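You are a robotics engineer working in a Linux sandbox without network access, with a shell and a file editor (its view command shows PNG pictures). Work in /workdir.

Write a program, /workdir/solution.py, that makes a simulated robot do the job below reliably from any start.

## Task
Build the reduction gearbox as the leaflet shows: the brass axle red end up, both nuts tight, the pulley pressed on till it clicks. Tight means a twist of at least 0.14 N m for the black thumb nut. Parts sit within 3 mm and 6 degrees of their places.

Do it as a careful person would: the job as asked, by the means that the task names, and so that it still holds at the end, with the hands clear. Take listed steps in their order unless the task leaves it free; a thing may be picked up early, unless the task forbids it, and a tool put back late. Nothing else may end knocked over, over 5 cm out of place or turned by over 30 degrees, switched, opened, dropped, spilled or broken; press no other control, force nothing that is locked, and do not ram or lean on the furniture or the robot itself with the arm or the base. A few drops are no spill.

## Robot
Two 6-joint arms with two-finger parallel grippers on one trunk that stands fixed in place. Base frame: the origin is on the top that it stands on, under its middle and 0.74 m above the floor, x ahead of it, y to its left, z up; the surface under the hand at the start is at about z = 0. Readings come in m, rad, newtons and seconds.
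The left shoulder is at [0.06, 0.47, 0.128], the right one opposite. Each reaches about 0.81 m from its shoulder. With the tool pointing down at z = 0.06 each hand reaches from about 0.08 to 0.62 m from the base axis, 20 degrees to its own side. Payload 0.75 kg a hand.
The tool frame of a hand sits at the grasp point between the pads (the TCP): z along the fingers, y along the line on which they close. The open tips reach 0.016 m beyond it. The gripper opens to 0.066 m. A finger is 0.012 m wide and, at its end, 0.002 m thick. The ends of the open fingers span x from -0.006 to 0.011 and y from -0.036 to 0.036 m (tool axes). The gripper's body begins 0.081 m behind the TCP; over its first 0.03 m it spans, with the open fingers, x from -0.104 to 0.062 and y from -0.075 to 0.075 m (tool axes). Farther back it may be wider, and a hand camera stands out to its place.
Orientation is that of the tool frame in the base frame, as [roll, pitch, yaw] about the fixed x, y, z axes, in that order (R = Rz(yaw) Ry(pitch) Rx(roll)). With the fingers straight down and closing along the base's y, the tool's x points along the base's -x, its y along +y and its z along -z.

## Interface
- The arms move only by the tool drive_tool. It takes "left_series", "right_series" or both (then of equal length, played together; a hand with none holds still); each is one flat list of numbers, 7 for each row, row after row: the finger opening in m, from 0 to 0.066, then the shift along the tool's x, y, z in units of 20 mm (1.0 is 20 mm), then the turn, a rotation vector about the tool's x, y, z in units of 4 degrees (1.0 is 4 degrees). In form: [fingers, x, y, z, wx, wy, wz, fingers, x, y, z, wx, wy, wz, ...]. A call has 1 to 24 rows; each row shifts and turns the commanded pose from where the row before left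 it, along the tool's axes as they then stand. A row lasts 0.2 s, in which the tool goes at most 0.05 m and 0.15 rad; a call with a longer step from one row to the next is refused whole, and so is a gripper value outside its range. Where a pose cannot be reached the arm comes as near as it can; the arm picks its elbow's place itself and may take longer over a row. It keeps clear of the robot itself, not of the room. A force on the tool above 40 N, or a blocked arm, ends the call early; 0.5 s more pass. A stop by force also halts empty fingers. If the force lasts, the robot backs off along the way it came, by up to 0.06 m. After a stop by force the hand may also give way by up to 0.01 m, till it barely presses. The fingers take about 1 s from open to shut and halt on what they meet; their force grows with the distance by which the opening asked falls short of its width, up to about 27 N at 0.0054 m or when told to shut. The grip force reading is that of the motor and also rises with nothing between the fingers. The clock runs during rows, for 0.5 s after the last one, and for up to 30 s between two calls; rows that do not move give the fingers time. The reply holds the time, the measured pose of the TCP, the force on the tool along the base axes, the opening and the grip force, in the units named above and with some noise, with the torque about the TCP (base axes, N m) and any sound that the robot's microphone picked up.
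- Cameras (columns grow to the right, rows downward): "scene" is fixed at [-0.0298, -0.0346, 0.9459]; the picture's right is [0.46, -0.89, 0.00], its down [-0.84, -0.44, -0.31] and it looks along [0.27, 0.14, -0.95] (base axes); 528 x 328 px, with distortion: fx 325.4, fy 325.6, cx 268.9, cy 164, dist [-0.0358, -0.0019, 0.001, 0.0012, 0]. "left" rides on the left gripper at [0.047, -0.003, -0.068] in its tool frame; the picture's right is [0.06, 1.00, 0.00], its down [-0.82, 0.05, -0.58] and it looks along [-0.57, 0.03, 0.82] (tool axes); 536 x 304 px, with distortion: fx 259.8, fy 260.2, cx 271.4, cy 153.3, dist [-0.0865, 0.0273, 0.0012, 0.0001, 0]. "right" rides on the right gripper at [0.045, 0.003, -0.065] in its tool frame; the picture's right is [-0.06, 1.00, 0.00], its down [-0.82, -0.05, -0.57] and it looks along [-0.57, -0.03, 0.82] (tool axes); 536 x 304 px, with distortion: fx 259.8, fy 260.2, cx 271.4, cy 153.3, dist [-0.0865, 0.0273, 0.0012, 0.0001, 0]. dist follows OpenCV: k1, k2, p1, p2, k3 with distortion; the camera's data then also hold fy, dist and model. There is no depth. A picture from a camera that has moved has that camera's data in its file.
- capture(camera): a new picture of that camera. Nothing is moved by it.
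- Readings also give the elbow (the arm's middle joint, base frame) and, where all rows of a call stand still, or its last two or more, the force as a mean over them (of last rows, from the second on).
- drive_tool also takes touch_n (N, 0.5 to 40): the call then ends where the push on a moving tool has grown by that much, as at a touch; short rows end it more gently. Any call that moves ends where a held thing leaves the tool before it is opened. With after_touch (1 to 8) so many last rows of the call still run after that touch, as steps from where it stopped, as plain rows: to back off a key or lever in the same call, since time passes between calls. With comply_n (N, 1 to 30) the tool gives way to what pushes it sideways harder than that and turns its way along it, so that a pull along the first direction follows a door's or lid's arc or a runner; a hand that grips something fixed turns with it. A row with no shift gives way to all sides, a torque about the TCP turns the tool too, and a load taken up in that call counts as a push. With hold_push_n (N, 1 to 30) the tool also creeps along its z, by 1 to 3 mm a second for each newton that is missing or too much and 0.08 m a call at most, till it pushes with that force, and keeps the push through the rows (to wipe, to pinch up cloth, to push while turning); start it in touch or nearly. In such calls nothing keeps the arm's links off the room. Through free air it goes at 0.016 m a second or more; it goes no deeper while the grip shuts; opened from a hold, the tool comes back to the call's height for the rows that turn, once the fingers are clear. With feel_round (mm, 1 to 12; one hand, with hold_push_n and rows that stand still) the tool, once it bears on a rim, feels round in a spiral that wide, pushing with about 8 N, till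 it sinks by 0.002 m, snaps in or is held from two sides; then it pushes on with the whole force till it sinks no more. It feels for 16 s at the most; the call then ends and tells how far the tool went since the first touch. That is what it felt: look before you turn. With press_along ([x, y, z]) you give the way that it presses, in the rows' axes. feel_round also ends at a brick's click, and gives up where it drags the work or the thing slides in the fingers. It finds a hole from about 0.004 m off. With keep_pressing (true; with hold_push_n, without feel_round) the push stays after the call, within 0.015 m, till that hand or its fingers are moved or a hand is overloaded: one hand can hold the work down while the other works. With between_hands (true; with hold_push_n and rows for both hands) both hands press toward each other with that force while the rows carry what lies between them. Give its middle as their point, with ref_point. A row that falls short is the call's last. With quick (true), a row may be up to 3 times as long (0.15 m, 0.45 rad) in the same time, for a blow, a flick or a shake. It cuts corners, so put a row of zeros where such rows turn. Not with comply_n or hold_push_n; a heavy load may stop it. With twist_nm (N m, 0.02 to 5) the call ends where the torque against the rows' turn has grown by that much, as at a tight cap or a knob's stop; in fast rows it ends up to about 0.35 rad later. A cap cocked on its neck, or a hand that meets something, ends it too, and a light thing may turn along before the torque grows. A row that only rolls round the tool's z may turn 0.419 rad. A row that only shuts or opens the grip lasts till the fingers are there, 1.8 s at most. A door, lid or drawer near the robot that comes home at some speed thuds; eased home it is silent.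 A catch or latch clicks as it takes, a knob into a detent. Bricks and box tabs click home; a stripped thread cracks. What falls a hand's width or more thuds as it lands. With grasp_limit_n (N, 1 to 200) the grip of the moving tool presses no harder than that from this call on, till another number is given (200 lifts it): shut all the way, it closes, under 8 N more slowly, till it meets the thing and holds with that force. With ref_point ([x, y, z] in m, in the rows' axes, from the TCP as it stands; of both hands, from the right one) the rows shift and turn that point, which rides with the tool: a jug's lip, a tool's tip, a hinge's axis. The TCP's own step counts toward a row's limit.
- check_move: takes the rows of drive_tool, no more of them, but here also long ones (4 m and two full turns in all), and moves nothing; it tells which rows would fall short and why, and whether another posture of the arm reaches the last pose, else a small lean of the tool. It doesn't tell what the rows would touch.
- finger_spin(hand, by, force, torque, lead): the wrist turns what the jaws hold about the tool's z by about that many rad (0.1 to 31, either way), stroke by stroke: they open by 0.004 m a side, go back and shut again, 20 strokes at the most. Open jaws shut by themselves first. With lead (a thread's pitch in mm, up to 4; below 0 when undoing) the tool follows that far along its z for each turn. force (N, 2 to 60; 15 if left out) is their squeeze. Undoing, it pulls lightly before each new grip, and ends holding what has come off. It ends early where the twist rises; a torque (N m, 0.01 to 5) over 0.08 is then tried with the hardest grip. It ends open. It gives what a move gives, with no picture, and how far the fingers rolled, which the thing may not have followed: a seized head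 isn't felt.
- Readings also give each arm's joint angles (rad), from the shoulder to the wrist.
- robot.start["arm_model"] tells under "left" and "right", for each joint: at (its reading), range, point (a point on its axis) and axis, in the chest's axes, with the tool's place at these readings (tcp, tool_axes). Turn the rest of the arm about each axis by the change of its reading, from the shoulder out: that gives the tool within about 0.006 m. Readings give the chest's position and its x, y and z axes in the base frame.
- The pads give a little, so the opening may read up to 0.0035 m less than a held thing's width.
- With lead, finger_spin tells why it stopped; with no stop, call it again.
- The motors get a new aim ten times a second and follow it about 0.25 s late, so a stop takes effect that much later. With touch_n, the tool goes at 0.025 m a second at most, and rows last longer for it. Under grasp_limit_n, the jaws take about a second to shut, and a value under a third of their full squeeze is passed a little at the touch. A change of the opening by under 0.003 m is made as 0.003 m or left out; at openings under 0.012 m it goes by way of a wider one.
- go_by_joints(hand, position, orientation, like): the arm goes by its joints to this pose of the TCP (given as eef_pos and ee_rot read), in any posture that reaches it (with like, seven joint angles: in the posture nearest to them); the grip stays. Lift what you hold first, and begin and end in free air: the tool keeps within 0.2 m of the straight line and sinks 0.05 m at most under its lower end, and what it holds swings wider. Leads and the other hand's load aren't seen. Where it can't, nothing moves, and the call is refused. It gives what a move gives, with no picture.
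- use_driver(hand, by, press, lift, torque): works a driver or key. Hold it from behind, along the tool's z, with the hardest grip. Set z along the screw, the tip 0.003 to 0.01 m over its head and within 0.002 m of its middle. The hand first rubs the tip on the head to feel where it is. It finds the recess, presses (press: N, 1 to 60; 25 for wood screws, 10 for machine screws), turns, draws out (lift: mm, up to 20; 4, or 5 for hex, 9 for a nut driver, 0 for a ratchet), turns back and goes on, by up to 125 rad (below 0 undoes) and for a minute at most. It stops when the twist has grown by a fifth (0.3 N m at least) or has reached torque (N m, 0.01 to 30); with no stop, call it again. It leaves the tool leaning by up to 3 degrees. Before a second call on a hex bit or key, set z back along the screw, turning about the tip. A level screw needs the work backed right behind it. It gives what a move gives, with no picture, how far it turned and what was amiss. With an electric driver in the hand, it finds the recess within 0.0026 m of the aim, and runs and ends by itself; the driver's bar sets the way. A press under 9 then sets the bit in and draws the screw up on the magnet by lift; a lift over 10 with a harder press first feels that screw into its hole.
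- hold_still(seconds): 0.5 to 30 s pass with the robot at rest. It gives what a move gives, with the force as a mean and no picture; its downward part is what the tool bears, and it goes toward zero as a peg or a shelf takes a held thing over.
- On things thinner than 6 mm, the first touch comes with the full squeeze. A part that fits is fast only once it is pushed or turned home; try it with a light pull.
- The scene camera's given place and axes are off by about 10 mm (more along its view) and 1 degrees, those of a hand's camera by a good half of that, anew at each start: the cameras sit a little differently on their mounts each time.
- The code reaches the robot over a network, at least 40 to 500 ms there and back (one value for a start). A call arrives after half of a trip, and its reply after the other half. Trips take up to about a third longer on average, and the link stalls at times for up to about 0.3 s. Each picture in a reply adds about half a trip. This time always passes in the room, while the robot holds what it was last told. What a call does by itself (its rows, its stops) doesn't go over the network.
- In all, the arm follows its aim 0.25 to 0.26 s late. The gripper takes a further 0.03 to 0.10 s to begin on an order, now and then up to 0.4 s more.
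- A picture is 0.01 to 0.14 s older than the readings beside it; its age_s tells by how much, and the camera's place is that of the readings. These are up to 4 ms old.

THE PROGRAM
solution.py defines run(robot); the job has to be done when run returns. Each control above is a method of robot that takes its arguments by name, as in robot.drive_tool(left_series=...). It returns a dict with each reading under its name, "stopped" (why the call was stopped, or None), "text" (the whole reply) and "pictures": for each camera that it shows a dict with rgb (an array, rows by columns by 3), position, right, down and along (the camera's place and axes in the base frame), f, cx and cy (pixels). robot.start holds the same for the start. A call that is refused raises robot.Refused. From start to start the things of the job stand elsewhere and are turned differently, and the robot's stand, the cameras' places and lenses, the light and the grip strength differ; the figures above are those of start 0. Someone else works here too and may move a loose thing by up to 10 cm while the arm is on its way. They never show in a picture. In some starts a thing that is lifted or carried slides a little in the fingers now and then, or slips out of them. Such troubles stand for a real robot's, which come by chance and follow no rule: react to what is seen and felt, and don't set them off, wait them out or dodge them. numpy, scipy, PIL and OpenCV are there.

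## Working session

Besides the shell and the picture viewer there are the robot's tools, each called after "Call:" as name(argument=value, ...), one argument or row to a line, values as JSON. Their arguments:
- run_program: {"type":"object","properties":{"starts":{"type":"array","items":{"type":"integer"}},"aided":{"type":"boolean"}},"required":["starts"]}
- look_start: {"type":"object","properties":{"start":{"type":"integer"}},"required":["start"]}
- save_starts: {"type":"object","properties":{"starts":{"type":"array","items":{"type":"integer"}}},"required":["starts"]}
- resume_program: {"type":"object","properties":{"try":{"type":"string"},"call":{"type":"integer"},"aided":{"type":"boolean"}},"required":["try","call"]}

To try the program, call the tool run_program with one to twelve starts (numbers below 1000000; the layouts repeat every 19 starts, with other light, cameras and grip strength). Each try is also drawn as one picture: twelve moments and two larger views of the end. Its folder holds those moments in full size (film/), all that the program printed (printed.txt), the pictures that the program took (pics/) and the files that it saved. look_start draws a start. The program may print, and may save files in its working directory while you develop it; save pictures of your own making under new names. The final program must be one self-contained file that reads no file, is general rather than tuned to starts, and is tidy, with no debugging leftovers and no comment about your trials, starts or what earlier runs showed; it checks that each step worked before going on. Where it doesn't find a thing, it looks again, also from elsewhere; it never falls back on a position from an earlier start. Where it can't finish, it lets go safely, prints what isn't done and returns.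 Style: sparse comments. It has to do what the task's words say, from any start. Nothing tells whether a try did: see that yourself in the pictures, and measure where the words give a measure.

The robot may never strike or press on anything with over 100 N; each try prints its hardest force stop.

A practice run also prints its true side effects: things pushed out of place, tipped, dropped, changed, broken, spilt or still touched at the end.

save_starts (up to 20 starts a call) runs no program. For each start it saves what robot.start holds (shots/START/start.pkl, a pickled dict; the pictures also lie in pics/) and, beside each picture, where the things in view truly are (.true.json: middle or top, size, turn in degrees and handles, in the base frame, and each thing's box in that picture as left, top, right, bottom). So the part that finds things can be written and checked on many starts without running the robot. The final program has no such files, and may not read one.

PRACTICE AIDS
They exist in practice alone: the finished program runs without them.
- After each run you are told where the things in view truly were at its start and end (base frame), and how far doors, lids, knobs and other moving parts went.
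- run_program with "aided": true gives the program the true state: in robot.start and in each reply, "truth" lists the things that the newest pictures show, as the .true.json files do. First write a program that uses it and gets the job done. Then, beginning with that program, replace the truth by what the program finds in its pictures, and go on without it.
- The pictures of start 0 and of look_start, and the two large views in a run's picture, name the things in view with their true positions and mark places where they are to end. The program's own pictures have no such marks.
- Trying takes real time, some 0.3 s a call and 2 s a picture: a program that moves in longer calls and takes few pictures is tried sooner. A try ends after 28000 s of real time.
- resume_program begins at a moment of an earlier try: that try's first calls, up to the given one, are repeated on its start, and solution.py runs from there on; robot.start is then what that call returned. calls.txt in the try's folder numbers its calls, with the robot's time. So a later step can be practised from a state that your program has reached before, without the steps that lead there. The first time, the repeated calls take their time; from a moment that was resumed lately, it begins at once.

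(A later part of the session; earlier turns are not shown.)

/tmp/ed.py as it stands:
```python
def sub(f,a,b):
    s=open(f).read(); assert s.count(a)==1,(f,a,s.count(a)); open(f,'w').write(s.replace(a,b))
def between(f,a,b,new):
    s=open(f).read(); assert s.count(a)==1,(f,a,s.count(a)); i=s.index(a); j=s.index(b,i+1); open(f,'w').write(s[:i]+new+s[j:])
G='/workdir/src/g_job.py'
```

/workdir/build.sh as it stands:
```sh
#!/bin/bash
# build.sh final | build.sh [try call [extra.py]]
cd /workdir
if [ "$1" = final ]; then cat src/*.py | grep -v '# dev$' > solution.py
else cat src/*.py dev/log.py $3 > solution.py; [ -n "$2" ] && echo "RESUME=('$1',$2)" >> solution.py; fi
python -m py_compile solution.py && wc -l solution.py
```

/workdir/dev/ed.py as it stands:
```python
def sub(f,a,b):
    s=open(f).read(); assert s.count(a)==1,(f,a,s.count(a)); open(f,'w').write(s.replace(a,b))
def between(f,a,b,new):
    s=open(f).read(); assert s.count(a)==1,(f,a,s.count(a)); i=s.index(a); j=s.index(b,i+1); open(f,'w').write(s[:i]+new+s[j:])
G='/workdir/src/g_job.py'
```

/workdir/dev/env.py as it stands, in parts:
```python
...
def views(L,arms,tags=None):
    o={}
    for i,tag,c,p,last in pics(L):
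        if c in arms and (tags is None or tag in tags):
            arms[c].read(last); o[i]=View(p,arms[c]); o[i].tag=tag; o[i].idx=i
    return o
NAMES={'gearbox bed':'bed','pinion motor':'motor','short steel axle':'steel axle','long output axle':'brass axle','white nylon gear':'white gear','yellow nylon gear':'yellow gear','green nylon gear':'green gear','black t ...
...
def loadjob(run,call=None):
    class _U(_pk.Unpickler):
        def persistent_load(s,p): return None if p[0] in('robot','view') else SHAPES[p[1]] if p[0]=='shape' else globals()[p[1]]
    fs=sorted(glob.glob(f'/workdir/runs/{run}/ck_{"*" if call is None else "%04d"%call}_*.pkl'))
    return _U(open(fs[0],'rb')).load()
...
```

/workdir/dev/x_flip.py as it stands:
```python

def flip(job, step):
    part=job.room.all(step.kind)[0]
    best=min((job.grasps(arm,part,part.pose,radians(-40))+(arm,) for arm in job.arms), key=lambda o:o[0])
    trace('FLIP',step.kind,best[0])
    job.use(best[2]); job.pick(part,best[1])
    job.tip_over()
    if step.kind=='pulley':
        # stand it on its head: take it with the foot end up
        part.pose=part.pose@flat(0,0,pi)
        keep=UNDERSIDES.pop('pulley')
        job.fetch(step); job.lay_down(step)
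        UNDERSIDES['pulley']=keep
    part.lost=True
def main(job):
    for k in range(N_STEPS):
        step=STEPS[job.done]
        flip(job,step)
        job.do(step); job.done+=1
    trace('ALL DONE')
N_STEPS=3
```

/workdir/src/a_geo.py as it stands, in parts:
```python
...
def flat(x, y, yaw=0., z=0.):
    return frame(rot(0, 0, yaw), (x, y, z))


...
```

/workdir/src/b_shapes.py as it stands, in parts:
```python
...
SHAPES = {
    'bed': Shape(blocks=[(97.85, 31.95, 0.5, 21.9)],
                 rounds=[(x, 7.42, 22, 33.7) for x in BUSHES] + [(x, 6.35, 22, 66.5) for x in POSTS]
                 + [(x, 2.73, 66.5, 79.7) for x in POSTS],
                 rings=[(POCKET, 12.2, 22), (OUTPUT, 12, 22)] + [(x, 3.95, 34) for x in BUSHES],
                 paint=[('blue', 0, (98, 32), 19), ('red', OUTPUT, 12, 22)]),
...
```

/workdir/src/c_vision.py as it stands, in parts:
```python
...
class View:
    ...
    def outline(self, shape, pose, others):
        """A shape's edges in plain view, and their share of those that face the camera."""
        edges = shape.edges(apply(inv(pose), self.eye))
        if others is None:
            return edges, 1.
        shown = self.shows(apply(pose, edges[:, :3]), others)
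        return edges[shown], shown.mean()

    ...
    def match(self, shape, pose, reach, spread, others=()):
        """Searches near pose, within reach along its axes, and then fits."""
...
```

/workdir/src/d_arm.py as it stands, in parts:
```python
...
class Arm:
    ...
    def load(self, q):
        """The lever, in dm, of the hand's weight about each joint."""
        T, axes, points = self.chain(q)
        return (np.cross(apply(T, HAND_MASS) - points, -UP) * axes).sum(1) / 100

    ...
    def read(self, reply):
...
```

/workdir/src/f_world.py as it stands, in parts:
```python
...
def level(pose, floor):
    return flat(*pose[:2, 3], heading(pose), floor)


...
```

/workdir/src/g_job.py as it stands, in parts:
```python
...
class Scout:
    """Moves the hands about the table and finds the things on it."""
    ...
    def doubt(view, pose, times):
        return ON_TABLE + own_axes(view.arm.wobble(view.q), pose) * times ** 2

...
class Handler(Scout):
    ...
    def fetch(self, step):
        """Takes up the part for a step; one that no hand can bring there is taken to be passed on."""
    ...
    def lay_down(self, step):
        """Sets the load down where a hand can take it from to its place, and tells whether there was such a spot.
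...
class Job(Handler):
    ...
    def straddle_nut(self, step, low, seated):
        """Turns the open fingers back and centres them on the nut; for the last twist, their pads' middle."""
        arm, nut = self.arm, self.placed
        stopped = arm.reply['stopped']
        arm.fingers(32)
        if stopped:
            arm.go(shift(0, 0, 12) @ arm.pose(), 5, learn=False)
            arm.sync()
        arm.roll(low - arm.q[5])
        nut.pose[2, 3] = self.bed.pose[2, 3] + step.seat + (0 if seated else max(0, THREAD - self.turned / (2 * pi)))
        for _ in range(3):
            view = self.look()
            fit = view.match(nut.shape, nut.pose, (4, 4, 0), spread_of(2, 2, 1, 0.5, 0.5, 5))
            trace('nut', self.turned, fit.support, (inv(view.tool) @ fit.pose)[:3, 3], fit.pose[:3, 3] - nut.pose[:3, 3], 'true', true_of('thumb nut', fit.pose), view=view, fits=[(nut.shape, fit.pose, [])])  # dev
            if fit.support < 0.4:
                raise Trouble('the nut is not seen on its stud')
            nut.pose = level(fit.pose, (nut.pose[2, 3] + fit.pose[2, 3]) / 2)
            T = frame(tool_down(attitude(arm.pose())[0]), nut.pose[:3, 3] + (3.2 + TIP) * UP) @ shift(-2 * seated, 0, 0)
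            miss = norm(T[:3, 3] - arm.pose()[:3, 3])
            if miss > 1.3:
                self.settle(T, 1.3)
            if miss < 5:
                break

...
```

```bash
cd /workdir && grep -E 'FLIP|TROUBLE|===|search|set down|shut|inspect|held' runs/037_start22/printed.txt | cut -c1-250 | sed 's/np.float64//g; s/array//g' | head -70; sed -i 's/N_STEPS=3/N_STEPS=1/' dev/x_flip.py; ./build.sh 033_start22 962 dev/x_flip.py
```

```text
[453] FLIP white gear 0.66
[465] shut 14.40 33.10 [-0.   0.2  1. ]
[467] held 14.40 0.98 0.59 moved [ 0.1  0.  -0.1] up [36.4  0. ] est [ 279.7 -164.8   31.7] true [284, -166] foot 31 tilt 1
[467] === tip over white gear 72.51 2.38 (([282.4, -72.9,  63.8]), ([ 0.7,  0.8,  1.5,  1.1,  1.7, -2.3]))
[472] held 14.40 0.92 0.59 moved [ 0. -0. -0.] up [36.5  0.1] est [260.6 -60.   68. ] true [270, -64] foot 35 tilt 112
[473] set down [260.1 -60.5  57. ] [ 1.3  0.8 -1.4]
[481] search white gear [((0.63), 'upturned white gear', ([292., -82.,   0.]), 0.01), ((0.51), 'white gear', ([292., -82.,   0.]), -0.0)] true None
[484] search white gear [((0.98), 'upturned white gear', ([291., -82.,   0.]), 0.01), ((0.91), 'white gear', ([291., -81.,   0.]), 0.01), ((0.88), 'upturned white gear', ([291., -82.,   0.]), 0.01)] true N
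[488] search white gear [((0.98), 'upturned white gear', ([291., -82.,   0.]), 0.01), ((0.88), 'upturned white gear', ([291., -82.,   0.]), 0.01), ((0.58), 'white gear', ([291., -82.,   0.]), 0.1)] true No
[488] === plan Step(kind='white gear', x=-25.0, seat=34, low=34, mouth=76) upturned white gear 1.17 right lean -40.00 [0.7 0.6 1.5 0.7 1.3 0.9]
[499] shut 41.00 32.60 [0.9 0.8 0.2]
[501] held 41.00 0.98 0.82 moved [0.3 0.  0. ] up [36.5  0. ] est [292.  -80.8  31.1] true [296, -82] foot 30 tilt 180
[501] === tip over upturned white gear 72.39 2.38 (([278.4, -70.6,  63.6]), ([ 0.7,  0.8,  1.5,  1.1,  1.6, -2.3]))
[506] held 41.00 0.91 0.83 moved [ 0.   0.  -0.1] up [36.7  0. ] est [260.8 -59.6  65.4] true [270, -64] foot 32 tilt 68
[507] set down [260.1 -60.   61. ] [-0.3  0.  -0.6]
[515] search white gear [((0.74), 'white gear', ([313., -66.,   0.]), 0.01), ((0.57), 'upturned white gear', ([311., -66.,   0.]), -0.0)] true [316, -66] foot 0 tilt 0
[518] search white gear [((0.98), 'white gear', ([312., -65.,   0.]), 0.1), ((0.88), 'upturned white gear', ([312., -66.,   0.]), 0.1), ((0.88), 'white gear', ([312., -65.,   0.]), 0.1)] true [316, -66] fo
[522] search white gear [((0.98), 'white gear', ([312., -65.,   0.]), 0.1), ((0.89), 'upturned white gear', ([312., -65.,   0.]), 0.1), ((0.88), 'white gear', ([312., -65.,   0.]), 0.1)] true [316, -66] fo
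[522] === plan Step(kind='white gear', x=-25.0, seat=34, low=34, mouth=76) white gear 0.10 right lean 0.00 [ 1.   0.6  1.5 -0.   1.1 -0.3]
[533] shut 14.40 32.60 [-0.1 -0.3  0.1]
[535] held 14.40 0.91 0.64 moved [ 0.   0.  -0.1] up [-0.   0.2] est [313.4 -63.6  34.2] true [317, -64] foot 33 tilt 0
[535] === deliver 0.09 34 [ 1.4  0.5  1.4 -0.   1.2  0.6]
[540] held 14.40 0.85 0.64 moved [ 0.  0. -0.] up [-0.1  0.2] est [148.    7.4 113. ] true [153, 6] foot 112 tilt 1
[545] held 14.40 0.85 0.64 moved [ 0. -0. -0.] up [-0.2  0.1] est [148.8   6.6 112.5] true [153, 5] foot 112 tilt 1
[547] held 14.40 0.87 0.64 moved [ 0.  -0.  -0.1] up [-0.1  0.2] est [146.1   3.7  91.5] true [151, 2] foot 91 tilt 0
[549] held 14.40 0.88 0.64 moved [ 0.  0. -0.] up [-0.1  0.2] est [146.4   5.4  81.4] true [151, 4] foot 81 tilt 0
[565] inspect white gear 0.91 0.79 [-0.1 -0.3 -0.5] or 0.92 [-0.1 -0.5 -0.2] true [151, 3] foot 34 tilt 0
[565] FLIP yellow gear 0.85
[579] shut 14.80 32.90 [ 0.3 -0.3  0.1]
[581] held 14.40 0.99 0.57 moved [0.2 0.1 0. ] up [36.9 -0.2] est [456.3 147.5  31. ] true [460, 148] foot 32 tilt 0
[581] === tip over yellow gear 71.96 2.40 (([343. , 103.4,  62.8]), ([-0.5,  0.9,  1.3, -1.1,  1.8,  2.3]))
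[586] held 14.40 0.84 0.57 moved [ 0.  -0.1  0. ] up [36.4 -0.1] est [320.3  90.7  64.7] true [332, 93] foot 37 tilt 111
[587] set down [320.1  89.9  62. ] [-2.1  0.5  0.1]
[595] search yellow gear [((0.84), 'yellow gear', ([299.,  82.,   0.]), -0.01), ((0.8), 'upturned yellow gear', ([298.,  82.,   0.]), -0.12)] true [303, 81] foot 0 tilt 0
[598] search yellow gear [((0.95), 'yellow gear', ([299.,  81.,   0.]), -0.01), ((0.86), 'upturned yellow gear', ([298.,  82.,   0.]), -0.01), ((0.85), 'yellow gear', ([298.,  81.,   0.]), -0.01)] true [30
[602] search yellow gear [((0.96), 'yellow gear', ([298.,  81.,   0.]), -0.01), ((0.88), 'upturned yellow gear', ([299.,  81.,   0.]), -0.01), ((0.86), 'yellow gear', ([298.,  81.,   0.]), -0.01)] true [30
[602] === plan Step(kind='yellow gear', x=7.4, seat=43, low=43, mouth=76) yellow gear 0.09 left lean 0.00 [-1.   0.5  1.6 -0.   1.1  0.1]
[613] shut 14.40 33.20 [ 0.6 -0.8  0.6]
[615] held 14.40 0.89 0.65 moved [ 0.7 -0.1  0. ] up [-0.3  0.2] est [300.1  80.1  33.3] true [305, 80] foot 33 tilt 0
[615] === deliver 0.04 43 [-1.3  0.5  1.5 -0.   1.2 -1. ]
[619] held 14.40 0.79 0.65 moved [ 0.1  0.  -0.1] up [-0.4  0.3] est [177.4  16.3 111.9] true [182, 15] foot 111 tilt 0
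[624] held 14.40 0.80 0.65 moved [-0. -0.  0.] up [-0.4  0.3] est [178.2  12.4 111.3] true [183, 12] foot 110 tilt 1
[626] held 14.40 0.78 0.65 moved [-0.  0.  0.] up [-0.4  0.3] est [176.5  13.2  89.2] true [182, 12] foot 88 tilt 1
[628] held 14.40 0.78 0.65 moved [-0.  -0.   0.1] up [-0.4  0.3] est [177.1  12.4  80.9] true [182, 12] foot 80 tilt 1
[641] inspect yellow gear 0.86 0.83 [-0.1 -0.5 -0.3] or 0.85 [-0.1 -0.3 -0. ] true [182, 12] foot 43 tilt 0
[641] FLIP green gear 0.62
[652] shut 14.40 32.90 [-0.9  1.2  0.1]
[654] held 14.40 0.82 0.60 moved [ 0.1 -0.   0.1] up [37.3  0.3] est [315.7 210.4  32. ] true [320, 210] foot 33 tilt 0
[654] === tip over green gear 71.41 2.38 (([342.7, 103.1,  61.9]), ([-0.5,  0.8,  1.3, -1.1,  1.8,  2.3]))
[660] held 14.40 0.78 0.60 moved [ 0.  -0.   0.2] up [36.8  0.2] est [320.8  89.5  62.8] true [332, 92] foot 31 tilt 111
[661] set down [319.   90.1  59.7] [-0.8 -0.6 -0.9]
[669] search green gear [] true [295, 72] foot 0 tilt 0
[671] search green gear [((0.71), 'green gear', ([291.,  73.,   0.]), -0.01), ((0.65), 'upturned green gear', ([289.,  73.,   0.]), -0.12)] true [295, 72] foot 0 tilt 0
[674] search green gear [((0.68), 'green gear', ([291.,  72.,   0.]), 0.03), ((0.59), 'green gear', ([291.,  72.,   0.]), 0.03), ((0.58), 'upturned green gear', ([290.,  74.,   0.]), 0.1)] true [295, 72] f
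[678] search green gear [((0.69), 'green gear', ([290.,  72.,   0.]), 0.03), ((0.59), 'upturned green gear', ([291.,  73.,   0.]), 0.11), ((0.57), 'green gear', ([291.,  72.,   0.]), 0.11)] true [295, 72] 
[681] search green gear [((0.68), 'green gear', ([291.,  72.,   0.]), 0.03), ((0.6), 'green gear', ([290.,  72.,   0.]), 0.03), ((0.44), 'upturned green gear', ([290.,  71.,   0.]), 0.0)] true [295, 72] fo
[681] === plan Step(kind='green gear', x=42.2, seat=52, low=52, mouth=88) green gear 0.19 left lean 0.00 [-1.   0.5  1.6 -0.   1.1  0.8]
[693] shut 14.40 32.80 [-0.5  0.6 -0.1]
[695] held 14.40 0.78 0.65 moved [0.4 0.  0.2] up [-0. -0.] est [292.9  70.2  30.2] true [297, 69] foot 30 tilt 0
[695] === deliver 0.06 52 [-1.2  0.5  1.4 -0.   1.2 -0.8]
[698] held 14.40 0.68 0.65 moved [ 0.1 -0.   0.1] up [-0.2  0.1] est [208.5  25.2 123.9] true [213, 24] foot 123 tilt 1
[702] held 14.40 0.59 0.65 moved [ 0.3  0.  -0.2] up [-0.1  0.1] est [209.3  22.9 123.8] true [214, 22] foot 123 tilt 0
[704] held 14.40 0.65 0.65 moved [-0.2 -0.  -0. ] up [-0.3  0.2] est [210.8  23.3 103.9] true [216, 22] foot 103 tilt 0
[706] held 14.40 0.68 0.65 moved [-0.   0.   0.1] up [-0.4  0.2] est [211.6  23.7  94.7] true [217, 23] foot 93 tilt 1
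[721] inspect green gear 0.83 0.84 [ 0.1 -0.2 -0.3] or 0.82 [ 0.1 -0.1 -0.1] true [215, 23] foot 52 tilt 0
2225 solution.py
```

Call:
resume_program(
  try="033_start22",
  call=962,
  aided=true,
)

```text
start 22: the program ran to its end; ended at 1324 s after 99 calls; force stops 0; side effects: none; picture: runs/038_start22/film.png
truly, at the start (base frame, m): gearbox bed middle [0.175, 0.011, 0.041], turned 17.0 degrees; pinion motor middle [0.266, 0.392, 0.018], turned -151.0 degrees; short collar middle [0.473, -0.029, 0.005], turned 48.0 degrees; long collar middle [0.21, -0.094, 0.009], turned -135.0 degrees; white nylon gear middle [0.285, -0.165, 0.008], turned -148.0 degrees; yellow nylon gear middle [0.459, 0.149, 0.008], turned 34.0 degrees; green nylon gear middle [0.318, 0.211, 0.007], turned 100.0 degrees; bridge plate middle [0.415, 0.0, 0.015], turned -90.0 degrees; black thumb nut middle [0.313, -0.034, 0.006], turned 169.0 degrees; black thumb nut middle [0.246, 0.146, 0.006], turned -97.0 degrees; output pulley middle [0.354, -0.226, 0.007], turned -134.0 degrees; leaflet middle [0.622, 0.072, 0.133], turned -89.0 degrees; tall spacer middle [0.345, -0.335, 0.014], turned -90.0 degrees; long battery cell middle [0.273, -0.365, 0.012], turned -90.0 degrees; long battery cell middle [0.227, -0.365, 0.012], turned -90.0 degrees; tall spacer middle [0.345, -0.385, 0.014], turned -90.0 degrees
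truly, at the end (base frame, m): gearbox bed middle [0.174, 0.012, 0.041], turned 16.0 degrees; pinion motor middle [0.122, -0.003, 0.024], turned 72.0 degrees; short steel axle middle [0.15, 0.005, 0.049], turned -117.0 degrees; short steel axle middle [0.182, 0.014, 0.049], turned -173.0 degrees; white nylon gear middle [0.15, 0.006, 0.042], turned -149.0 degrees; yellow nylon gear middle [0.182, 0.014, 0.051], turned -17.0 degrees; green nylon gear middle [0.215, 0.023, 0.059], turned 117.0 degrees; bridge plate middle [0.175, 0.012, 0.07], turned 16.0 degrees; black thumb nut middle [0.255, 0.035, 0.079], turned -14.0 degrees; black thumb nut middle [0.094, -0.011, 0.079], turned -101.0 degrees; output pulley middle [0.215, 0.023, 0.084], turned 44.0 degrees; long battery cell middle [0.227, -0.365, 0.012], turned -90.0 degrees; leaflet middle [0.622, 0.072, 0.133], turned -89.0 degrees; brass thumb nut middle [0.41, -0.39, 0.008], turned -90.0 degrees
ot 97 tilt 1
[1043] bed 0.91 0.12 [ 0.  -0.2  0.1 -0.1  0.1  0.2] at [170.3  13.3   0.7] true [174, 12] foot 0 tilt 0
[1043] hover [0. 0.] [0.  2.2 8.4]
[1044] hover [0. 0.] [-0.9 -0.6  8.1]
[1045] hover [0. 0.] [0.7 0.8 8.3]
[1046] hover [0. 0.] [0.4 0.3 8.2]
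[1048]   bear 4 0 to 87 [-0.7 -0.2 84.7] [0.1 0.4 0.9] 
[1049]   bear 4 0 to 82.15 [-0.2 -0.3 78.2] [ 0.3 -0.5  0.5] 
[1050]   bear 8 0.00 to 77.20 [ 0.7  0.8 76.4] [-0.   0.8  6.3] 
[1051]   bear 12 0.00 to 77 [ 0.5  0.5 76.3] [ 0.4  2.  11.9] 
[1052]   bear 16 0.00 to 77 [ 0.3  0.6 76.2] [ 0.4  1.1 14.2] 
[1053]   bear 20 0.00 to 77 [ 0.3  0.5 76.1] [ 0.6  2.2 16.6] 
[1054]   bear 24 0.00 to 77 [ 0.3  0.3 75.9] [ 0.2  1.2 19.4] 
[1055]   bear 28 0.00 to 77 [ 0.6  0.8 74.9] [ 0.4  3.  22.4] ['heard: snap']
[1061] bed 0.77 0.68 [ 0.6  0.2  0.9  0.3 -0.1  0.3] at [170.7  13.8   0.9] true [174, 12] foot 0 tilt 0
[1061] inspect pulley 0.90 1.00 [ 0.1  0.3 -1.1] or 0.90 [ 0.1  0.1 -1. ] true [215, 23] foot 77 tilt 0
[1061] ALL DONE
```

```bash
cd /workdir; grep -E 'FLIP|TROUBLE|===|search|set down|shut|inspect|held|underside|sees' runs/038_start22/printed.txt | cut -c1-250 | sed 's/np.float64//g; s/array//g' | head -60
```

```text
[962] FLIP pulley 1.33
[964] sees pulley 0.94 1.00 [-0.5 -1.2 -1.4  0.2  0.1  1.2] in tool [ -1.8   0.1 166.5] true [354, -226] foot 0 tilt 0
[967] sees pulley 0.96 1.00 [ 0.9  1.  -1.2  0.   0.1 -0.1] in tool [-20.1  -1.1  36.5] true [354, -226] foot 0 tilt 0
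[969] sees pulley 0.91 1.00 [ 0.1  0.3 -1.1  0.   0.1 -0. ] in tool [-8.   0.3 24.5] true [354, -226] foot 0 tilt 0
[971] sees pulley 0.92 1.00 [-0.1  0.1 -1.2  0.   0.1  0.2] in tool [-5.4  0.2 21. ] true [354, -226] foot 0 tilt 0
[972] shut 33.10 33.20 [-0.4 -0.7  0.1]
[974] held 33.10 0.93 0.87 moved [ 0.1 -0.1  0.4] up [36.3 -0.1] est [ 348.9 -226.5   31.8] true [353, -227] foot 33 tilt 0
[974] === tip over pulley 45.64 0.66 (([276.5, -69.6,  28.1]), ([ 0.8,  0.6,  1.5,  0.8,  1.3, -2.2]))
[978] held 33.10 0.80 0.87 moved [-0.1 -0.1  0.3] up [36.2  0.1] est [261.2 -58.8  30.4] true [273, -64] foot 7 tilt 85
[979] set down [259.9 -59.5  16.2] [-1.4 -1.7 -0.2]
[983] === plan Step(kind='pulley', x=42.2, seat=77, low=77, mouth=88) lying pulley 0.29 right lean 35.00 [ 0.9  0.6  1.6  0.6  1.2 -2.1]
[987] sees lying pulley 0.88 1.00 [ 2.5 -3.1 -0.6 -0.1  0.2  0. ] in tool [ 17.5   4.  148.4] true [272, -69] foot -6 tilt 90
[990] sees lying pulley 0.73 0.83 [-0.4  0.6 -0.3 -0.1  0.5 -0.7] in tool [31.6  1.2 53.7] true [272, -69] foot -6 tilt 90
[992] sees lying pulley 0.90 1.00 [ 0.2  0.1 -0.2 -0.  -0.1  0.4] in tool [15.2 -0.8 28.6] true [272, -69] foot -6 tilt 90
[996] sees lying pulley 0.90 1.00 [-0.   0.  -0.2  0.  -0.1 -0. ] in tool [13.6  1.3 25.7] true [272, -69] foot -6 tilt 90
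[997] shut 32.70 33.10 [0.2 0.1 0. ]
[999] held 32.70 0.77 0.90 moved [ 0.3 -0.   0.8] up [47.   0.1] est [262.1 -61.1  50.1] true [273, -67] foot 27 tilt 90
[999] === lay down pulley 1.79 [297.5 -34.7  14.2]
[1003] held 32.70 0.84 0.92 moved [-0.3 -0.   0.1] up [46.2  0. ] est [288.7 -29.7  18.1] true [291, -29] foot 13 tilt 17
[1004] set down [290.  -29.1   3.6] [ 1.2  1.4 -1.3]
[1011] search pulley [((0.95), 'pulley', ([289., -27.,   0.]), -0.0)] true [293, -28] foot 0 tilt 0
[1014] search pulley [((0.89), 'pulley', ([289., -27.,   0.]), 0.0), ((0.8), 'pulley', ([289., -27.,   0.]), -0.0)] true [293, -28] foot 0 tilt 0
[1018] search pulley [((0.93), 'pulley', ([290., -26.,   0.]), -0.01), ((0.82), 'pulley', ([290., -27.,   0.]), -0.04)] true [293, -28] foot 0 tilt 0
[1018] === plan Step(kind='pulley', x=42.2, seat=77, low=77, mouth=88) pulley 0.59 right lean 8.00 [ 1.1  0.6  1.5  0.1  1.  -0.9]
[1022] sees pulley 0.93 1.00 [-0.5 -0.3 -0.8 -0.1  0.1 -1. ] in tool [  5.9   1.8 131.1] true [293, -28] foot 0 tilt 0
[1025] sees pulley 0.92 1.00 [-0.1  0.4 -0.9  0.   0.  -0.1] in tool [ 5.4 -0.1 41.7] true [293, -28] foot 0 tilt 0
[1025]   underside 0.15
[1027] sees pulley 0.90 1.00 [ 0.1  0.2 -1.2  0.2  0.1  0. ] in tool [ 3.1  1.6 26.2] true [293, -28] foot 0 tilt 0
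[1029] sees pulley 0.89 1.00 [-0.1 -0.2 -1.1  0.2 -0.   0.1] in tool [ 3.1  1.1 21.6] true [293, -28] foot 0 tilt 0
[1030] shut 32.70 32.60 [-0.8 -1.3  0.1]
[1032] held 32.70 0.82 0.82 moved [ 0.4  0.  -0.4] up [-10.2  -0.3] est [291.3 -26.6  33.1] true [295, -28] foot 34 tilt 0
[1032] === deliver 0.07 77 [ 1.3  0.5  1.3 -0.1  1.2  0.7]
[1035] held 32.70 0.80 0.85 moved [-0.3 -0.1  0.4] up [-7.7  0.1] est [210.2  26.6 122.5] true [214, 25] foot 123 tilt 2
[1039] held 32.70 0.81 0.85 moved [ 0.2 -0.   1. ] up [-7.4  0.3] est [211.5  26.7 124.1] true [216, 26] foot 125 tilt 0
[1041] held 32.70 0.81 0.84 moved [-0.1 -0.   0.3] up [-7.4  0.2] est [211.2  23.5 106.6] true [215, 22] foot 107 tilt 1
[1043] held 32.70 0.83 0.84 moved [-0.  -0.1 -0. ] up [-7.4  0.4] est [210.5  26.6  96.9] true [214, 25] foot 97 tilt 1
[1061] inspect pulley 0.90 1.00 [ 0.1  0.3 -1.1] or 0.90 [ 0.1  0.1 -1. ] true [215, 23] foot 77 tilt 0
```

```bash
cd /workdir && sed -i '/part.pose=part.pose@flat(0,0,pi)/d' dev/x_flip.py && ./build.sh 033_start22 962 dev/x_flip.py; cat > dev/t_form.py <<'EOF'
import sys; exec(open('/workdir/dev/env.py').read())
def go(run,jobrun):
    job=loadjob(jobrun); L=load(run+'/'); V=views(L,{a.side:a for a in job.arms})
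    for i,v in V.items():
        for t in L[i][2].get('truth') or []:
            k=NAMES.get(t['name'],t['name'])
            if k not in('white gear','yellow gear','green gear') or t['foot_top_z'][0]>0.003: continue
            form=k if t['tilt']<5 else 'upturned '+k if t['tilt']>175 else None
            if not form: continue
            pose=flat(t['centre'][0]*1000,t['centre'][1]*1000,0,0); d=norm(pose[:3,3]-v.eye)
            if d>200 or v.outline(SHAPES[form],pose,())[1]<0.5: continue
            f=v.match(SHAPES[form],pose,(7,7,0),Scout.doubt(v,pose,1.5)); pose=level(f.pose,0)
            o='upturned '+k if form==k else k
            f=v.match(SHAPES[form],pose,(6,6,0),Scout.doubt(v,pose,1.5))
            g=v.match(SHAPES[o],pose,(6,6,0),Scout.doubt(v,pose,1.5))
            print(i,form,round(d),'right %.2f z %.1f'%(f.support,f.pose[2,3]),'wrong %.2f z %.1f'%(g.support,g.pose[2,3]), 'xy %.1f'%norm(g.pose[:2,3]-pose[:2,3]))
go('037_start22','033_start22')
EOF
python dev/t_form.py; sed -n 1,30p src/e_calib.py | grep -n ON_TABLE; grep -n 'ON_TABLE =' src/*.py
```

```text
2224 solution.py
7 white gear 116 right 0.99 z 0.4 wrong 0.33 z -1.9 xy 0.7
9 white gear 104 right 0.98 z 0.4 wrong 0.29 z -2.6 xy 0.7
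11 white gear 100 right 0.98 z 0.4 wrong 0.26 z -1.6 xy 0.5
65 white gear 194 right 0.97 z -0.3 wrong 0.80 z -3.9 xy 1.7
69 white gear 195 right 0.97 z -0.3 wrong 0.82 z -4.0 xy 1.6
72 white gear 197 right 0.97 z -0.1 wrong 0.85 z -4.1 xy 1.3
75 white gear 114 right 0.97 z 0.4 wrong 0.27 z -1.2 xy 0.7
77 white gear 101 right 0.96 z 0.2 wrong 0.36 z -0.1 xy 0.0
79 white gear 96 right 0.95 z 0.4 wrong 0.34 z 0.9 xy 0.3
120 yellow gear 138 right 0.98 z -1.1 wrong 0.31 z -1.3 xy 0.8
122 yellow gear 122 right 0.98 z -1.1 wrong 0.32 z -2.1 xy 0.3
125 yellow gear 118 right 0.98 z -1.1 wrong 0.28 z -2.2 xy 0.3
155 yellow gear 134 right 0.94 z -0.5 wrong 0.33 z -1.1 xy 0.3
157 yellow gear 121 right 0.94 z -0.2 wrong 0.26 z -0.3 xy 1.0
159 yellow gear 115 right 0.93 z -0.3 wrong 0.23 z -0.9 xy 0.9
194 green gear 131 right 0.81 z -0.5 wrong 0.30 z -1.7 xy 0.4
196 green gear 121 right 0.80 z -0.6 wrong 0.23 z -0.7 xy 0.1
198 green gear 118 right 0.82 z -0.6 wrong 0.25 z -0.9 xy 0.1
234 green gear 131 right 0.73 z -0.6 wrong 0.31 z 0.1 xy 0.9
236 green gear 119 right 0.71 z -0.1 wrong 0.26 z 0.3 xy 1.4
239 green gear 114 right 0.70 z -0.1 wrong 0.25 z -0.7 xy 1.0
src/f_world.py:11:ON_TABLE = spread_of(4, 4, 0.1, 0.1, 0.1, 4)
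```

Call:
resume_program(
  try="033_start22",
  call=962,
  aided=true,
)

```text
start 22: the program ran to its end; ended at 1402 s after 145 calls; force stops 0; side effects: none; picture: runs/039_start22/film.png
truly, at the start (base frame, m): gearbox bed middle [0.175, 0.011, 0.041], turned 17.0 degrees; pinion motor middle [0.266, 0.392, 0.018], turned -151.0 degrees; short collar middle [0.473, -0.029, 0.005], turned 48.0 degrees; long collar middle [0.21, -0.094, 0.009], turned -135.0 degrees; white nylon gear middle [0.285, -0.165, 0.008], turned -148.0 degrees; yellow nylon gear middle [0.459, 0.149, 0.008], turned 34.0 degrees; green nylon gear middle [0.318, 0.211, 0.007], turned 100.0 degrees; bridge plate middle [0.415, 0.0, 0.015], turned -90.0 degrees; black thumb nut middle [0.313, -0.034, 0.006], turned 169.0 degrees; black thumb nut middle [0.246, 0.146, 0.006], turned -97.0 degrees; output pulley middle [0.354, -0.226, 0.007], turned -134.0 degrees; leaflet middle [0.622, 0.072, 0.133], turned -89.0 degrees; tall spacer middle [0.345, -0.335, 0.014], turned -90.0 degrees; long battery cell middle [0.273, -0.365, 0.012], turned -90.0 degrees; long battery cell middle [0.227, -0.365, 0.012], turned -90.0 degrees; tall spacer middle [0.345, -0.385, 0.014], turned -90.0 degrees
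truly, at the end (base frame, m): gearbox bed middle [0.174, 0.012, 0.041], turned 16.0 degrees; pinion motor middle [0.122, -0.003, 0.024], turned 72.0 degrees; short steel axle middle [0.15, 0.005, 0.049], turned -117.0 degrees; short steel axle middle [0.182, 0.014, 0.049], turned -173.0 degrees; white nylon gear middle [0.15, 0.006, 0.042], turned -149.0 degrees; yellow nylon gear middle [0.182, 0.014, 0.051], turned -17.0 degrees; green nylon gear middle [0.215, 0.023, 0.059], turned 117.0 degrees; bridge plate middle [0.175, 0.012, 0.07], turned 16.0 degrees; black thumb nut middle [0.255, 0.035, 0.079], turned -14.0 degrees; black thumb nut middle [0.094, -0.011, 0.079], turned -101.0 degrees; output pulley middle [0.215, 0.023, 0.084], turned 21.0 degrees; long battery cell middle [0.227, -0.365, 0.012], turned -90.0 degrees; long battery cell middle [0.273, -0.365, 0.012], turned -90.0 degrees; leaflet middle [0.622, 0.072, 0.133], turned -89.0 degrees; brass thumb nut middle [0.41, -0.39, 0.008], turned -90.0 degrees
  0.5] at [169.8  12.9   0.9] true [174, 12] foot 0 tilt 0
[1089] hover [0. 0.] [-0.1  0.4  6.2]
[1090] hover [0. 0.] [0.1 0.7 6.2]
[1091] hover [0. 0.] [ 0.4 -0.4  6.3]
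[1092] hover [0. 0.] [ 0.4 -0.1  6.3]
[1093]   bear 4 0 to 87 [-0.9 -0.5 84.8] [ 0.2 -0.4  1.3] 
[1094]   bear 4 0 to 82.30 [-0.3  0.6 80.8] [0.7 0.4 1.3] 
[1095]   bear 4 0 to 78.34 [ 0.4 -0.  76.5] [0.7 0.7 1.5] 
[1096]   bear 8 0.00 to 77 [ 0.1  0.1 76.3] [0.5 0.1 5.9] 
[1097]   bear 12 0.00 to 77 [ 0.2  0.2 76. ] [ 0.8 -0.7  9.3] 
[1098]   bear 16 0.00 to 77 [ 0.8  0.3 75.8] [ 0.4 -1.3 14.2] 
[1099]   bear 20 0.00 to 77 [ 0.9  0.5 75.7] [ 0.7 -0.6 16.8] 
[1100]   bear 24 0.00 to 77 [ 0.1 -0.3 75.3] [ 0.3 -1.6 18.8] 
[1101]   bear 28 0.00 to 77 [-0.4  0.1 74.1] [-0.3 -2.5 21.3] ['heard: snap']
[1107] bed 0.75 0.69 [ 1.   0.3  0.5  0.3 -0.1 -0. ] at [170.7  13.4   0.5] true [174, 12] foot 0 tilt 0
[1107] inspect pulley 0.91 1.00 [ 0.1  0.2 -1.1] or 0.90 [ 0.1  0.1 -1. ] true [215, 23] foot 77 tilt 0
[1107] ALL DONE
```

```bash
cd /workdir && grep -E 'FLIP|TROUBLE|===|search|set down|inspect|underside|sees' runs/039_start22/printed.txt | cut -c1-200 | sed 's/np.float64//g; s/array//g' | sed -n 8,60p
```

```text
[984] === plan Step(kind='pulley', x=42.2, seat=77, low=77, mouth=88) lying pulley 5.10 right lean 0.00 [ 1.   0.5  1.5 -0.   1.1  1.5]
[988] sees lying pulley 0.82 1.00 [-3.3  2.8 -0.3  0.1 -0.4 -0.6] in tool [ -4.3  -2.1 132. ] true [302, -69] foot -6 tilt 90
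[991] sees lying pulley 0.78 1.00 [ 0.1 -0.5 -0.5  0.1 -0.5 -0.2] in tool [ 3.8  1.6 61.3] true [302, -69] foot -6 tilt 90
[993] sees lying pulley 0.87 1.00 [-0.1 -0.1 -0.   0.  -0.5  0.6] in tool [-0.3  1.  30.8] true [302, -69] foot -6 tilt 90
[995] sees lying pulley 0.89 1.00 [-0.1 -0.2 -0.4  0.  -0.5  0. ] in tool [ 1.1  0.2 26.2] true [302, -69] foot -6 tilt 90
[998] === lay down lying pulley 0.58 [289.8 -29.2  26.7]
[1002] set down [289.2 -29.2  -0.8] [ 0.   1.2 -0.4]
[1009] search pulley [((0.7), 'lying pulley', ([290., -30.,   0.]), 1.88)] true [293, -30] foot -7 tilt 90
[1012] search pulley [((0.72), 'lying pulley', ([290., -29.,   0.]), 1.87), ((0.67), 'lying pulley', ([288., -30.,   0.]), 1.86)] true [293, -30] foot -7 tilt 90
[1016] search pulley [((0.85), 'lying pulley', ([289., -29.,   0.]), 1.87), ((0.76), 'lying pulley', ([289., -29.,   0.]), 1.87)] true [293, -30] foot -7 tilt 90
[1016] === plan Step(kind='pulley', x=42.2, seat=77, low=77, mouth=88) lying pulley 5.33 right lean 0.00 [ 1.1  0.6  1.4 -0.   1.2 -0.8]
[1019] sees lying pulley 0.77 1.00 [-0.4 -0.6 -0.7  0.   0.1 -0.3] in tool [  2.3   0.5 131.7] true [293, -30] foot -7 tilt 90
[1022] sees lying pulley 0.73 1.00 [ 0.5 -0.  -1.   0.   0.3 -0.2] in tool [ 2.   0.1 63.5] true [293, -30] foot -7 tilt 90
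[1024] sees lying pulley 0.88 1.00 [-0.1 -0.1 -0.4 -0.   0.6  0. ] in tool [ 1.7  0.6 33.1] true [293, -30] foot -7 tilt 90
[1026] sees lying pulley 0.93 1.00 [-0.2  0.  -0.7 -0.   0.6  0.1] in tool [ 2.6  0.7 26.6] true [293, -30] foot -7 tilt 90
[1029] === lay down lying pulley 2.57 [291.8 -31.   26.9]
[1033] set down [290.1 -30.   -1. ] [ 1.1 -0.8 -0.7]
[1037] === plan Step(kind='pulley', x=42.2, seat=77, low=77, mouth=88) lying pulley 0.35 right lean 35.00 [ 0.9  0.7  1.3  0.6  1.3 -2. ]
[1042] sees lying pulley 0.90 1.00 [ 0.1  0.9 -0.5 -0.1  0.1  0. ] in tool [ 10.9  -0.9 150.3] true [295, -30] foot -7 tilt 90
[1045] sees lying pulley 0.81 0.79 [-0.5  0.5 -0.2 -0.1  0.4 -1.2] in tool [33.4 -0.1 55.1] true [295, -30] foot -7 tilt 90
[1047] sees lying pulley 0.85 1.00 [ 0.   0.2 -0.2  0.  -0.1  1.2] in tool [16.2  0.8 29.3] true [295, -30] foot -7 tilt 90
[1050] sees lying pulley 0.87 1.00 [-0.  -0.1 -0.2 -0.  -0.1 -0.4] in tool [12.7  1.9 25.3] true [295, -30] foot -7 tilt 90
[1053] === lay down pulley 1.97 [295.4 -34.8  13.6]
[1058] set down [290.  -29.    4.5] [-0.3 -0.3  0. ]
[1062] === plan Step(kind='pulley', x=42.2, seat=77, low=77, mouth=88) pulley 0.55 right lean 8.00 [ 1.1  0.5  1.5  0.1  1.  -0.6]
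[1067] sees pulley 0.93 1.00 [ 0.1 -0.4 -0.4 -0.   0.  -0.9] in tool [  2.7   0.8 132.7] true [294, -30] foot 0 tilt 0
[1070] sees pulley 0.88 1.00 [ 0.2 -0.2 -0.8 -0.1  0.   0. ] in tool [ 7.3  0.8 42.6] true [294, -30] foot 0 tilt 0
[1072] sees pulley 0.86 1.00 [ 0.2 -0.3 -0.8 -0.2  0.  -0.1] in tool [ 5.3 -0.3 25.8] true [294, -30] foot 0 tilt 0
[1075] sees pulley 0.88 1.00 [ 0.1 -0.1 -0.9 -0.1 -0.2 -0. ] in tool [ 3.6  1.  22. ] true [294, -30] foot 0 tilt 0
[1078] === deliver 0.07 77 [ 1.3  0.5  1.2 -0.1  1.3  0.7]
[1107] inspect pulley 0.91 1.00 [ 0.1  0.2 -1.1] or 0.90 [ 0.1  0.1 -1. ] true [215, 23] foot 77 tilt 0
```

```bash
cd /workdir && python - <<'EOF'
exec(open('dev/ed.py').read())
sub('dev/x_flip.py',"        job.fetch(step); job.lay_down(step)\n","        for _ in range(3):\n            if part.form!='pulley': job.fetch(step); job.lay_down(step)\n")
EOF
./build.sh 033_start22 962 dev/x_flip.py
```

```text
2225 solution.py
```

Call:
resume_program(
  try="033_start22",
  call=962,
  aided=true,
)

```text
start 22: the program ran to its end; ended at 1486 s after 203 calls; force stops 0; side effects: none; picture: runs/040_start22/film.png
truly, at the start (base frame, m): gearbox bed middle [0.175, 0.011, 0.041], turned 17.0 degrees; pinion motor middle [0.266, 0.392, 0.018], turned -151.0 degrees; short collar middle [0.473, -0.029, 0.005], turned 48.0 degrees; long collar middle [0.21, -0.094, 0.009], turned -135.0 degrees; white nylon gear middle [0.285, -0.165, 0.008], turned -148.0 degrees; yellow nylon gear middle [0.459, 0.149, 0.008], turned 34.0 degrees; green nylon gear middle [0.318, 0.211, 0.007], turned 100.0 degrees; bridge plate middle [0.415, 0.0, 0.015], turned -90.0 degrees; black thumb nut middle [0.313, -0.034, 0.006], turned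 169.0 degrees; black thumb nut middle [0.246, 0.146, 0.006], turned -97.0 degrees; output pulley middle [0.354, -0.226, 0.007], turned -134.0 degrees; leaflet middle [0.622, 0.072, 0.133], turned -89.0 degrees; tall spacer middle [0.345, -0.335, 0.014], turned -90.0 degrees; long battery cell middle [0.273, -0.365, 0.012], turned -90.0 degrees; long battery cell middle [0.227, -0.365, 0.012], turned -90.0 degrees; tall spacer middle [0.345, -0.385, 0.014], turned -90.0 degrees
truly, at the end (base frame, m): gearbox bed middle [0.174, 0.012, 0.041], turned 16.0 degrees; pinion motor middle [0.122, -0.003, 0.024], turned 72.0 degrees; short steel axle middle [0.15, 0.005, 0.049], turned -117.0 degrees; short steel axle middle [0.182, 0.014, 0.049], turned -173.0 degrees; white nylon gear middle [0.15, 0.006, 0.042], turned -149.0 degrees; yellow nylon gear middle [0.182, 0.014, 0.051], turned -17.0 degrees; green nylon gear middle [0.215, 0.023, 0.059], turned 117.0 degrees; bridge plate middle [0.175, 0.012, 0.07], turned 16.0 degrees; black thumb nut middle [0.255, 0.035, 0.079], turned -14.0 degrees; black thumb nut middle [0.094, -0.011, 0.079], turned -101.0 degrees; output pulley middle [0.215, 0.023, 0.084], turned 39.0 degrees; long battery cell middle [0.227, -0.365, 0.012], turned -90.0 degrees; leaflet middle [0.622, 0.072, 0.133], turned -89.0 degrees; brass thumb nut middle [0.41, -0.39, 0.008], turned -90.0 degrees
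0.] up [-7.4  0.1] est [210.7  22.9  93.2] true [215, 21] foot 94 tilt 0
[1148] bed 0.91 0.11 [-0.5  0.4  0.3 -0.  -0.   0.5] at [169.6  13.4   0.9] true [174, 12] foot 0 tilt 0
[1148] hover [0. 0.] [-0.9 -1.   4.7]
[1149] hover [0. 0.] [0.4 1.  5. ]
[1150] hover [0. 0.] [-0.5 -1.1  5. ]
[1151] hover [0. 0.] [ 0.5 -0.4  5.2]
[1153]   bear 4 0 to 87 [-0.6  0.8 82.5] [-0.1 -1.5 -0.1] 
[1154]   bear 4 0 to 80.03 [ 0.3  0.5 76.8] [-0.3 -1.3  0.9] 
[1155]   bear 8 0.00 to 77 [ 0.3  1.1 76.5] [0.4 0.7 5.4] 
[1156]   bear 12 0.00 to 77 [ 0.6  1.  76.2] [ 0.8  1.3 10. ] 
[1157]   bear 16 0.00 to 77 [-0.2  0.6 76. ] [ 0.  -1.2 13.8] 
[1158]   bear 20 0.00 to 77 [ 0.3 -0.1 75.5] [ 0.2 -1.1 16.2] 
[1159]   bear 24 0.00 to 77 [ 0.3  1.2 74.9] [ 0.8  2.3 20.1] ['heard: snap']
[1165] bed 0.76 0.69 [ 0.6  0.8  0.6  0.3 -0.1  0.4] at [170.6  14.    0.6] true [174, 12] foot 0 tilt 0
[1165] inspect pulley 0.90 1.00 [ 0.   0.3 -1.1] or 0.90 [ 0.   0.1 -1. ] true [215, 23] foot 77 tilt 0
[1165] ALL DONE
```

```bash
cd /workdir && grep -E 'FLIP|TROUBLE|===|search|set down|inspect|underside|sees' runs/040_start22/printed.txt | cut -c1-200 | sed 's/np.float64//g; s/array//g' | sed -n 8,70p
```

```text
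[983] === plan Step(kind='pulley', x=42.2, seat=77, low=77, mouth=88) lying pulley 5.25 right lean 0.00 [ 1.1  0.5  1.6 -0.   1.1  1.6]
[987] sees lying pulley 0.86 1.00 [-3.4 -1.7 -0.2  0.  -0.4 -1.7] in tool [ -3.    2.  132.4] true [274, -65] foot -7 tilt 90
[990] sees lying pulley 0.80 1.00 [-0.1 -0.7 -0.2  0.  -0.5  0.5] in tool [ 1.3  0.3 60.6] true [274, -65] foot -7 tilt 90
[992] sees lying pulley 0.89 1.00 [ 0.1 -0.  -0.3  0.  -0.5  0.4] in tool [ 1.5  0.7 31.3] true [274, -65] foot -7 tilt 90
[997] sees lying pulley 0.86 1.00 [-0.1 -0.  -0.3  0.  -0.4 -0.1] in tool [ 0.9  0.5 26.7] true [274, -65] foot -7 tilt 90
[1000] === lay down lying pulley 0.54 [289.9 -29.5  27.2]
[1004] set down [289.2 -31.3  -0.8] [ 0.  -1.2 -0.7]
[1008] === plan Step(kind='pulley', x=42.2, seat=77, low=77, mouth=88) lying pulley 0.34 right lean 35.00 [ 0.9  0.4  1.8  0.8  0.7 -1.6]
[1012] sees lying pulley 0.91 1.00 [-1.5  4.8  0.6  0.   0.2  0.4] in tool [ 10.4  -7.6 149.5] true [296, -30] foot -7 tilt 90
[1016] sees lying pulley 0.74 0.79 [-0.6 -0.3 -0.1 -0.1  0.2  0.2] in tool [32.3  1.3 55.4] true [296, -30] foot -7 tilt 90
[1018] sees lying pulley 0.92 1.00 [ 0.1 -0.2 -0.1  0.  -0.  -0.6] in tool [17.3  2.1 28.9] true [296, -30] foot -7 tilt 90
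[1021] sees lying pulley 0.93 1.00 [-0.1  0.1  0.1  0.   0.   0.2] in tool [13.7  0.5 25.4] true [296, -30] foot -7 tilt 90
[1024] === lay down pulley 1.92 [295.5 -35.4  13.6]
[1029] set down [290.7 -29.3   5.2] [-1.1 -0.5  1.7]
[1036] search pulley [((0.96), 'pulley', ([292., -30.,   0.]), 0.01)] true None
[1039] search pulley [((0.9), 'pulley', ([291., -29.,   0.]), -0.0), ((0.81), 'pulley', ([291., -29.,   0.]), 0.02)] true None
[1043] search pulley [((0.94), 'pulley', ([291., -29.,   0.]), -0.0), ((0.86), 'pulley', ([291., -30.,   0.]), 0.01)] true None
[1043] === plan Step(kind='pulley', x=42.2, seat=77, low=77, mouth=88) pulley 0.57 right lean 8.00 [ 1.1  0.5  1.5  0.1  1.  -0.6]
[1047] sees pulley 0.95 1.00 [ 0.2  0.7 -0.7 -0.   0.1 -1.6] in tool [  3.6   1.3 132.3] true None
[1047]   underside 1.31
[1047] TROUBLE the pulley is the wrong way round 
[1051] === plan Step(kind='pulley', x=42.2, seat=77, low=77, mouth=88) upturned pulley 1.66 right lean -40.00 [0.8 0.6 1.5 0.8 1.1 1.1]
[1054] sees upturned pulley 0.93 1.00 [ 2.   0.8 -1.   0.1 -0.   0.7] in tool [ -2.3  -1.5 168.6] true None
[1057] sees upturned pulley 0.85 1.00 [-0.8 -0.6 -0.8  0.1 -0.1 -0. ] in tool [-18.5   0.7  35.9] true None
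[1059] sees upturned pulley 0.85 1.00 [ 0.   0.  -0.8  0.1 -0.2 -0.3] in tool [-7.6  2.2 23.1] true None
[1062] sees upturned pulley 0.85 1.00 [-0.  -0.3 -0.9  0.  -0.1  0. ] in tool [-5.4  0.2 19.7] true None
[1065] === tip over upturned pulley 45.74 0.77 (([302.5, -42.6,  27.5]), ([ 0.8,  0.6,  1.5,  0.9,  1.2, -2.1]))
[1070] set down [290.6 -29.9  16.8] [-0.4 -0.8  1.3]
[1074] === plan Step(kind='pulley', x=42.2, seat=77, low=77, mouth=88) lying pulley 5.52 right lean 0.00 [ 1.1  0.6  1.4 -0.   1.1 -1.3]
[1077] sees lying pulley 0.78 1.00 [-3.2 -4.7 -0.8  0.  -0.1 -0.7] in tool [  8.   -3.8 131.9] true [304, -35] foot -2 tilt 90
[1080] sees lying pulley 0.79 1.00 [-0.2  0.1 -0.3 -0.   0.5 -0.2] in tool [ 2.   1.2 61.9] true [304, -35] foot -2 tilt 90
[1082] sees lying pulley 0.92 1.00 [-0.3 -0.1 -0.1 -0.   0.5  0.1] in tool [ 2.   0.5 31.4] true [304, -35] foot -2 tilt 90
[1084] sees lying pulley 0.92 1.00 [ 0.1 -0.4 -0.3 -0.   0.6  0.1] in tool [ 1.6  0.6 26. ] true [304, -35] foot -2 tilt 90
[1087] === lay down lying pulley 2.68 [291.  -30.4  26.4]
[1092] set down [291.3 -28.8  -0.9] [1.  1.9 2.8]
[1096] === plan Step(kind='pulley', x=42.2, seat=77, low=77, mouth=88) lying pulley 0.35 right lean 35.00 [ 0.9  0.7  1.3  0.6  1.3 -2. ]
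[1101] sees lying pulley 0.87 1.00 [-0.2 -1.4 -0.5 -0.1  0.2  0.2] in tool [ 11.9   1.7 148.9] true [296, -31] foot -2 tilt 90
[1104] sees lying pulley 0.79 0.73 [ 0.5  0.4  0.1 -0.1  0.5 -1.4] in tool [36.9  0.5 54.5] true [296, -31] foot -2 tilt 90
[1106] sees lying pulley 0.88 1.00 [-0.6 -0.2 -0.4 -0.  -0.2  1.1] in tool [14.8  1.8 28.8] true [296, -31] foot -2 tilt 90
[1109] sees lying pulley 0.89 1.00 [-0.1  0.4 -0.1  0.  -0.1 -0.3] in tool [13.2  0.5 25.1] true [296, -31] foot -2 tilt 90
[1112] === lay down pulley 1.99 [295.7 -35.4  13.3]
[1117] set down [288.4 -29.2   3.9] [-1.5 -0.9  1. ]
[1121] === plan Step(kind='pulley', x=42.2, seat=77, low=77, mouth=88) pulley 0.56 right lean 8.00 [ 1.1  0.6  1.5  0.1  1.  -0.9]
[1126] sees pulley 0.95 1.00 [ 4.1  0.3 -0.1 -0.  -0.2 -0.5] in tool [  0.2  -0.1 132.9] true [289, -28] foot 0 tilt 0
[1129] sees pulley 0.89 1.00 [ 0.3 -0.6 -0.9 -0.   0.   0.4] in tool [ 5.6  0.8 43.5] true [289, -28] foot 0 tilt 0
[1131] sees pulley 0.88 1.00 [-0.1  0.2 -1.  -0.1 -0.1  0. ] in tool [ 4.1  0.7 28. ] true [289, -28] foot 0 tilt 0
[1134] sees pulley 0.90 1.00 [ 0.  -0.3 -1.  -0.2 -0.1  0. ] in tool [ 2.8  1.2 21.5] true [289, -28] foot 0 tilt 0
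[1137] === deliver 0.05 77 [ 1.3  0.5  1.2 -0.1  1.3  0.9]
[1165] inspect pulley 0.90 1.00 [ 0.   0.3 -1.1] or 0.90 [ 0.   0.1 -1. ] true [215, 23] foot 77 tilt 0
```

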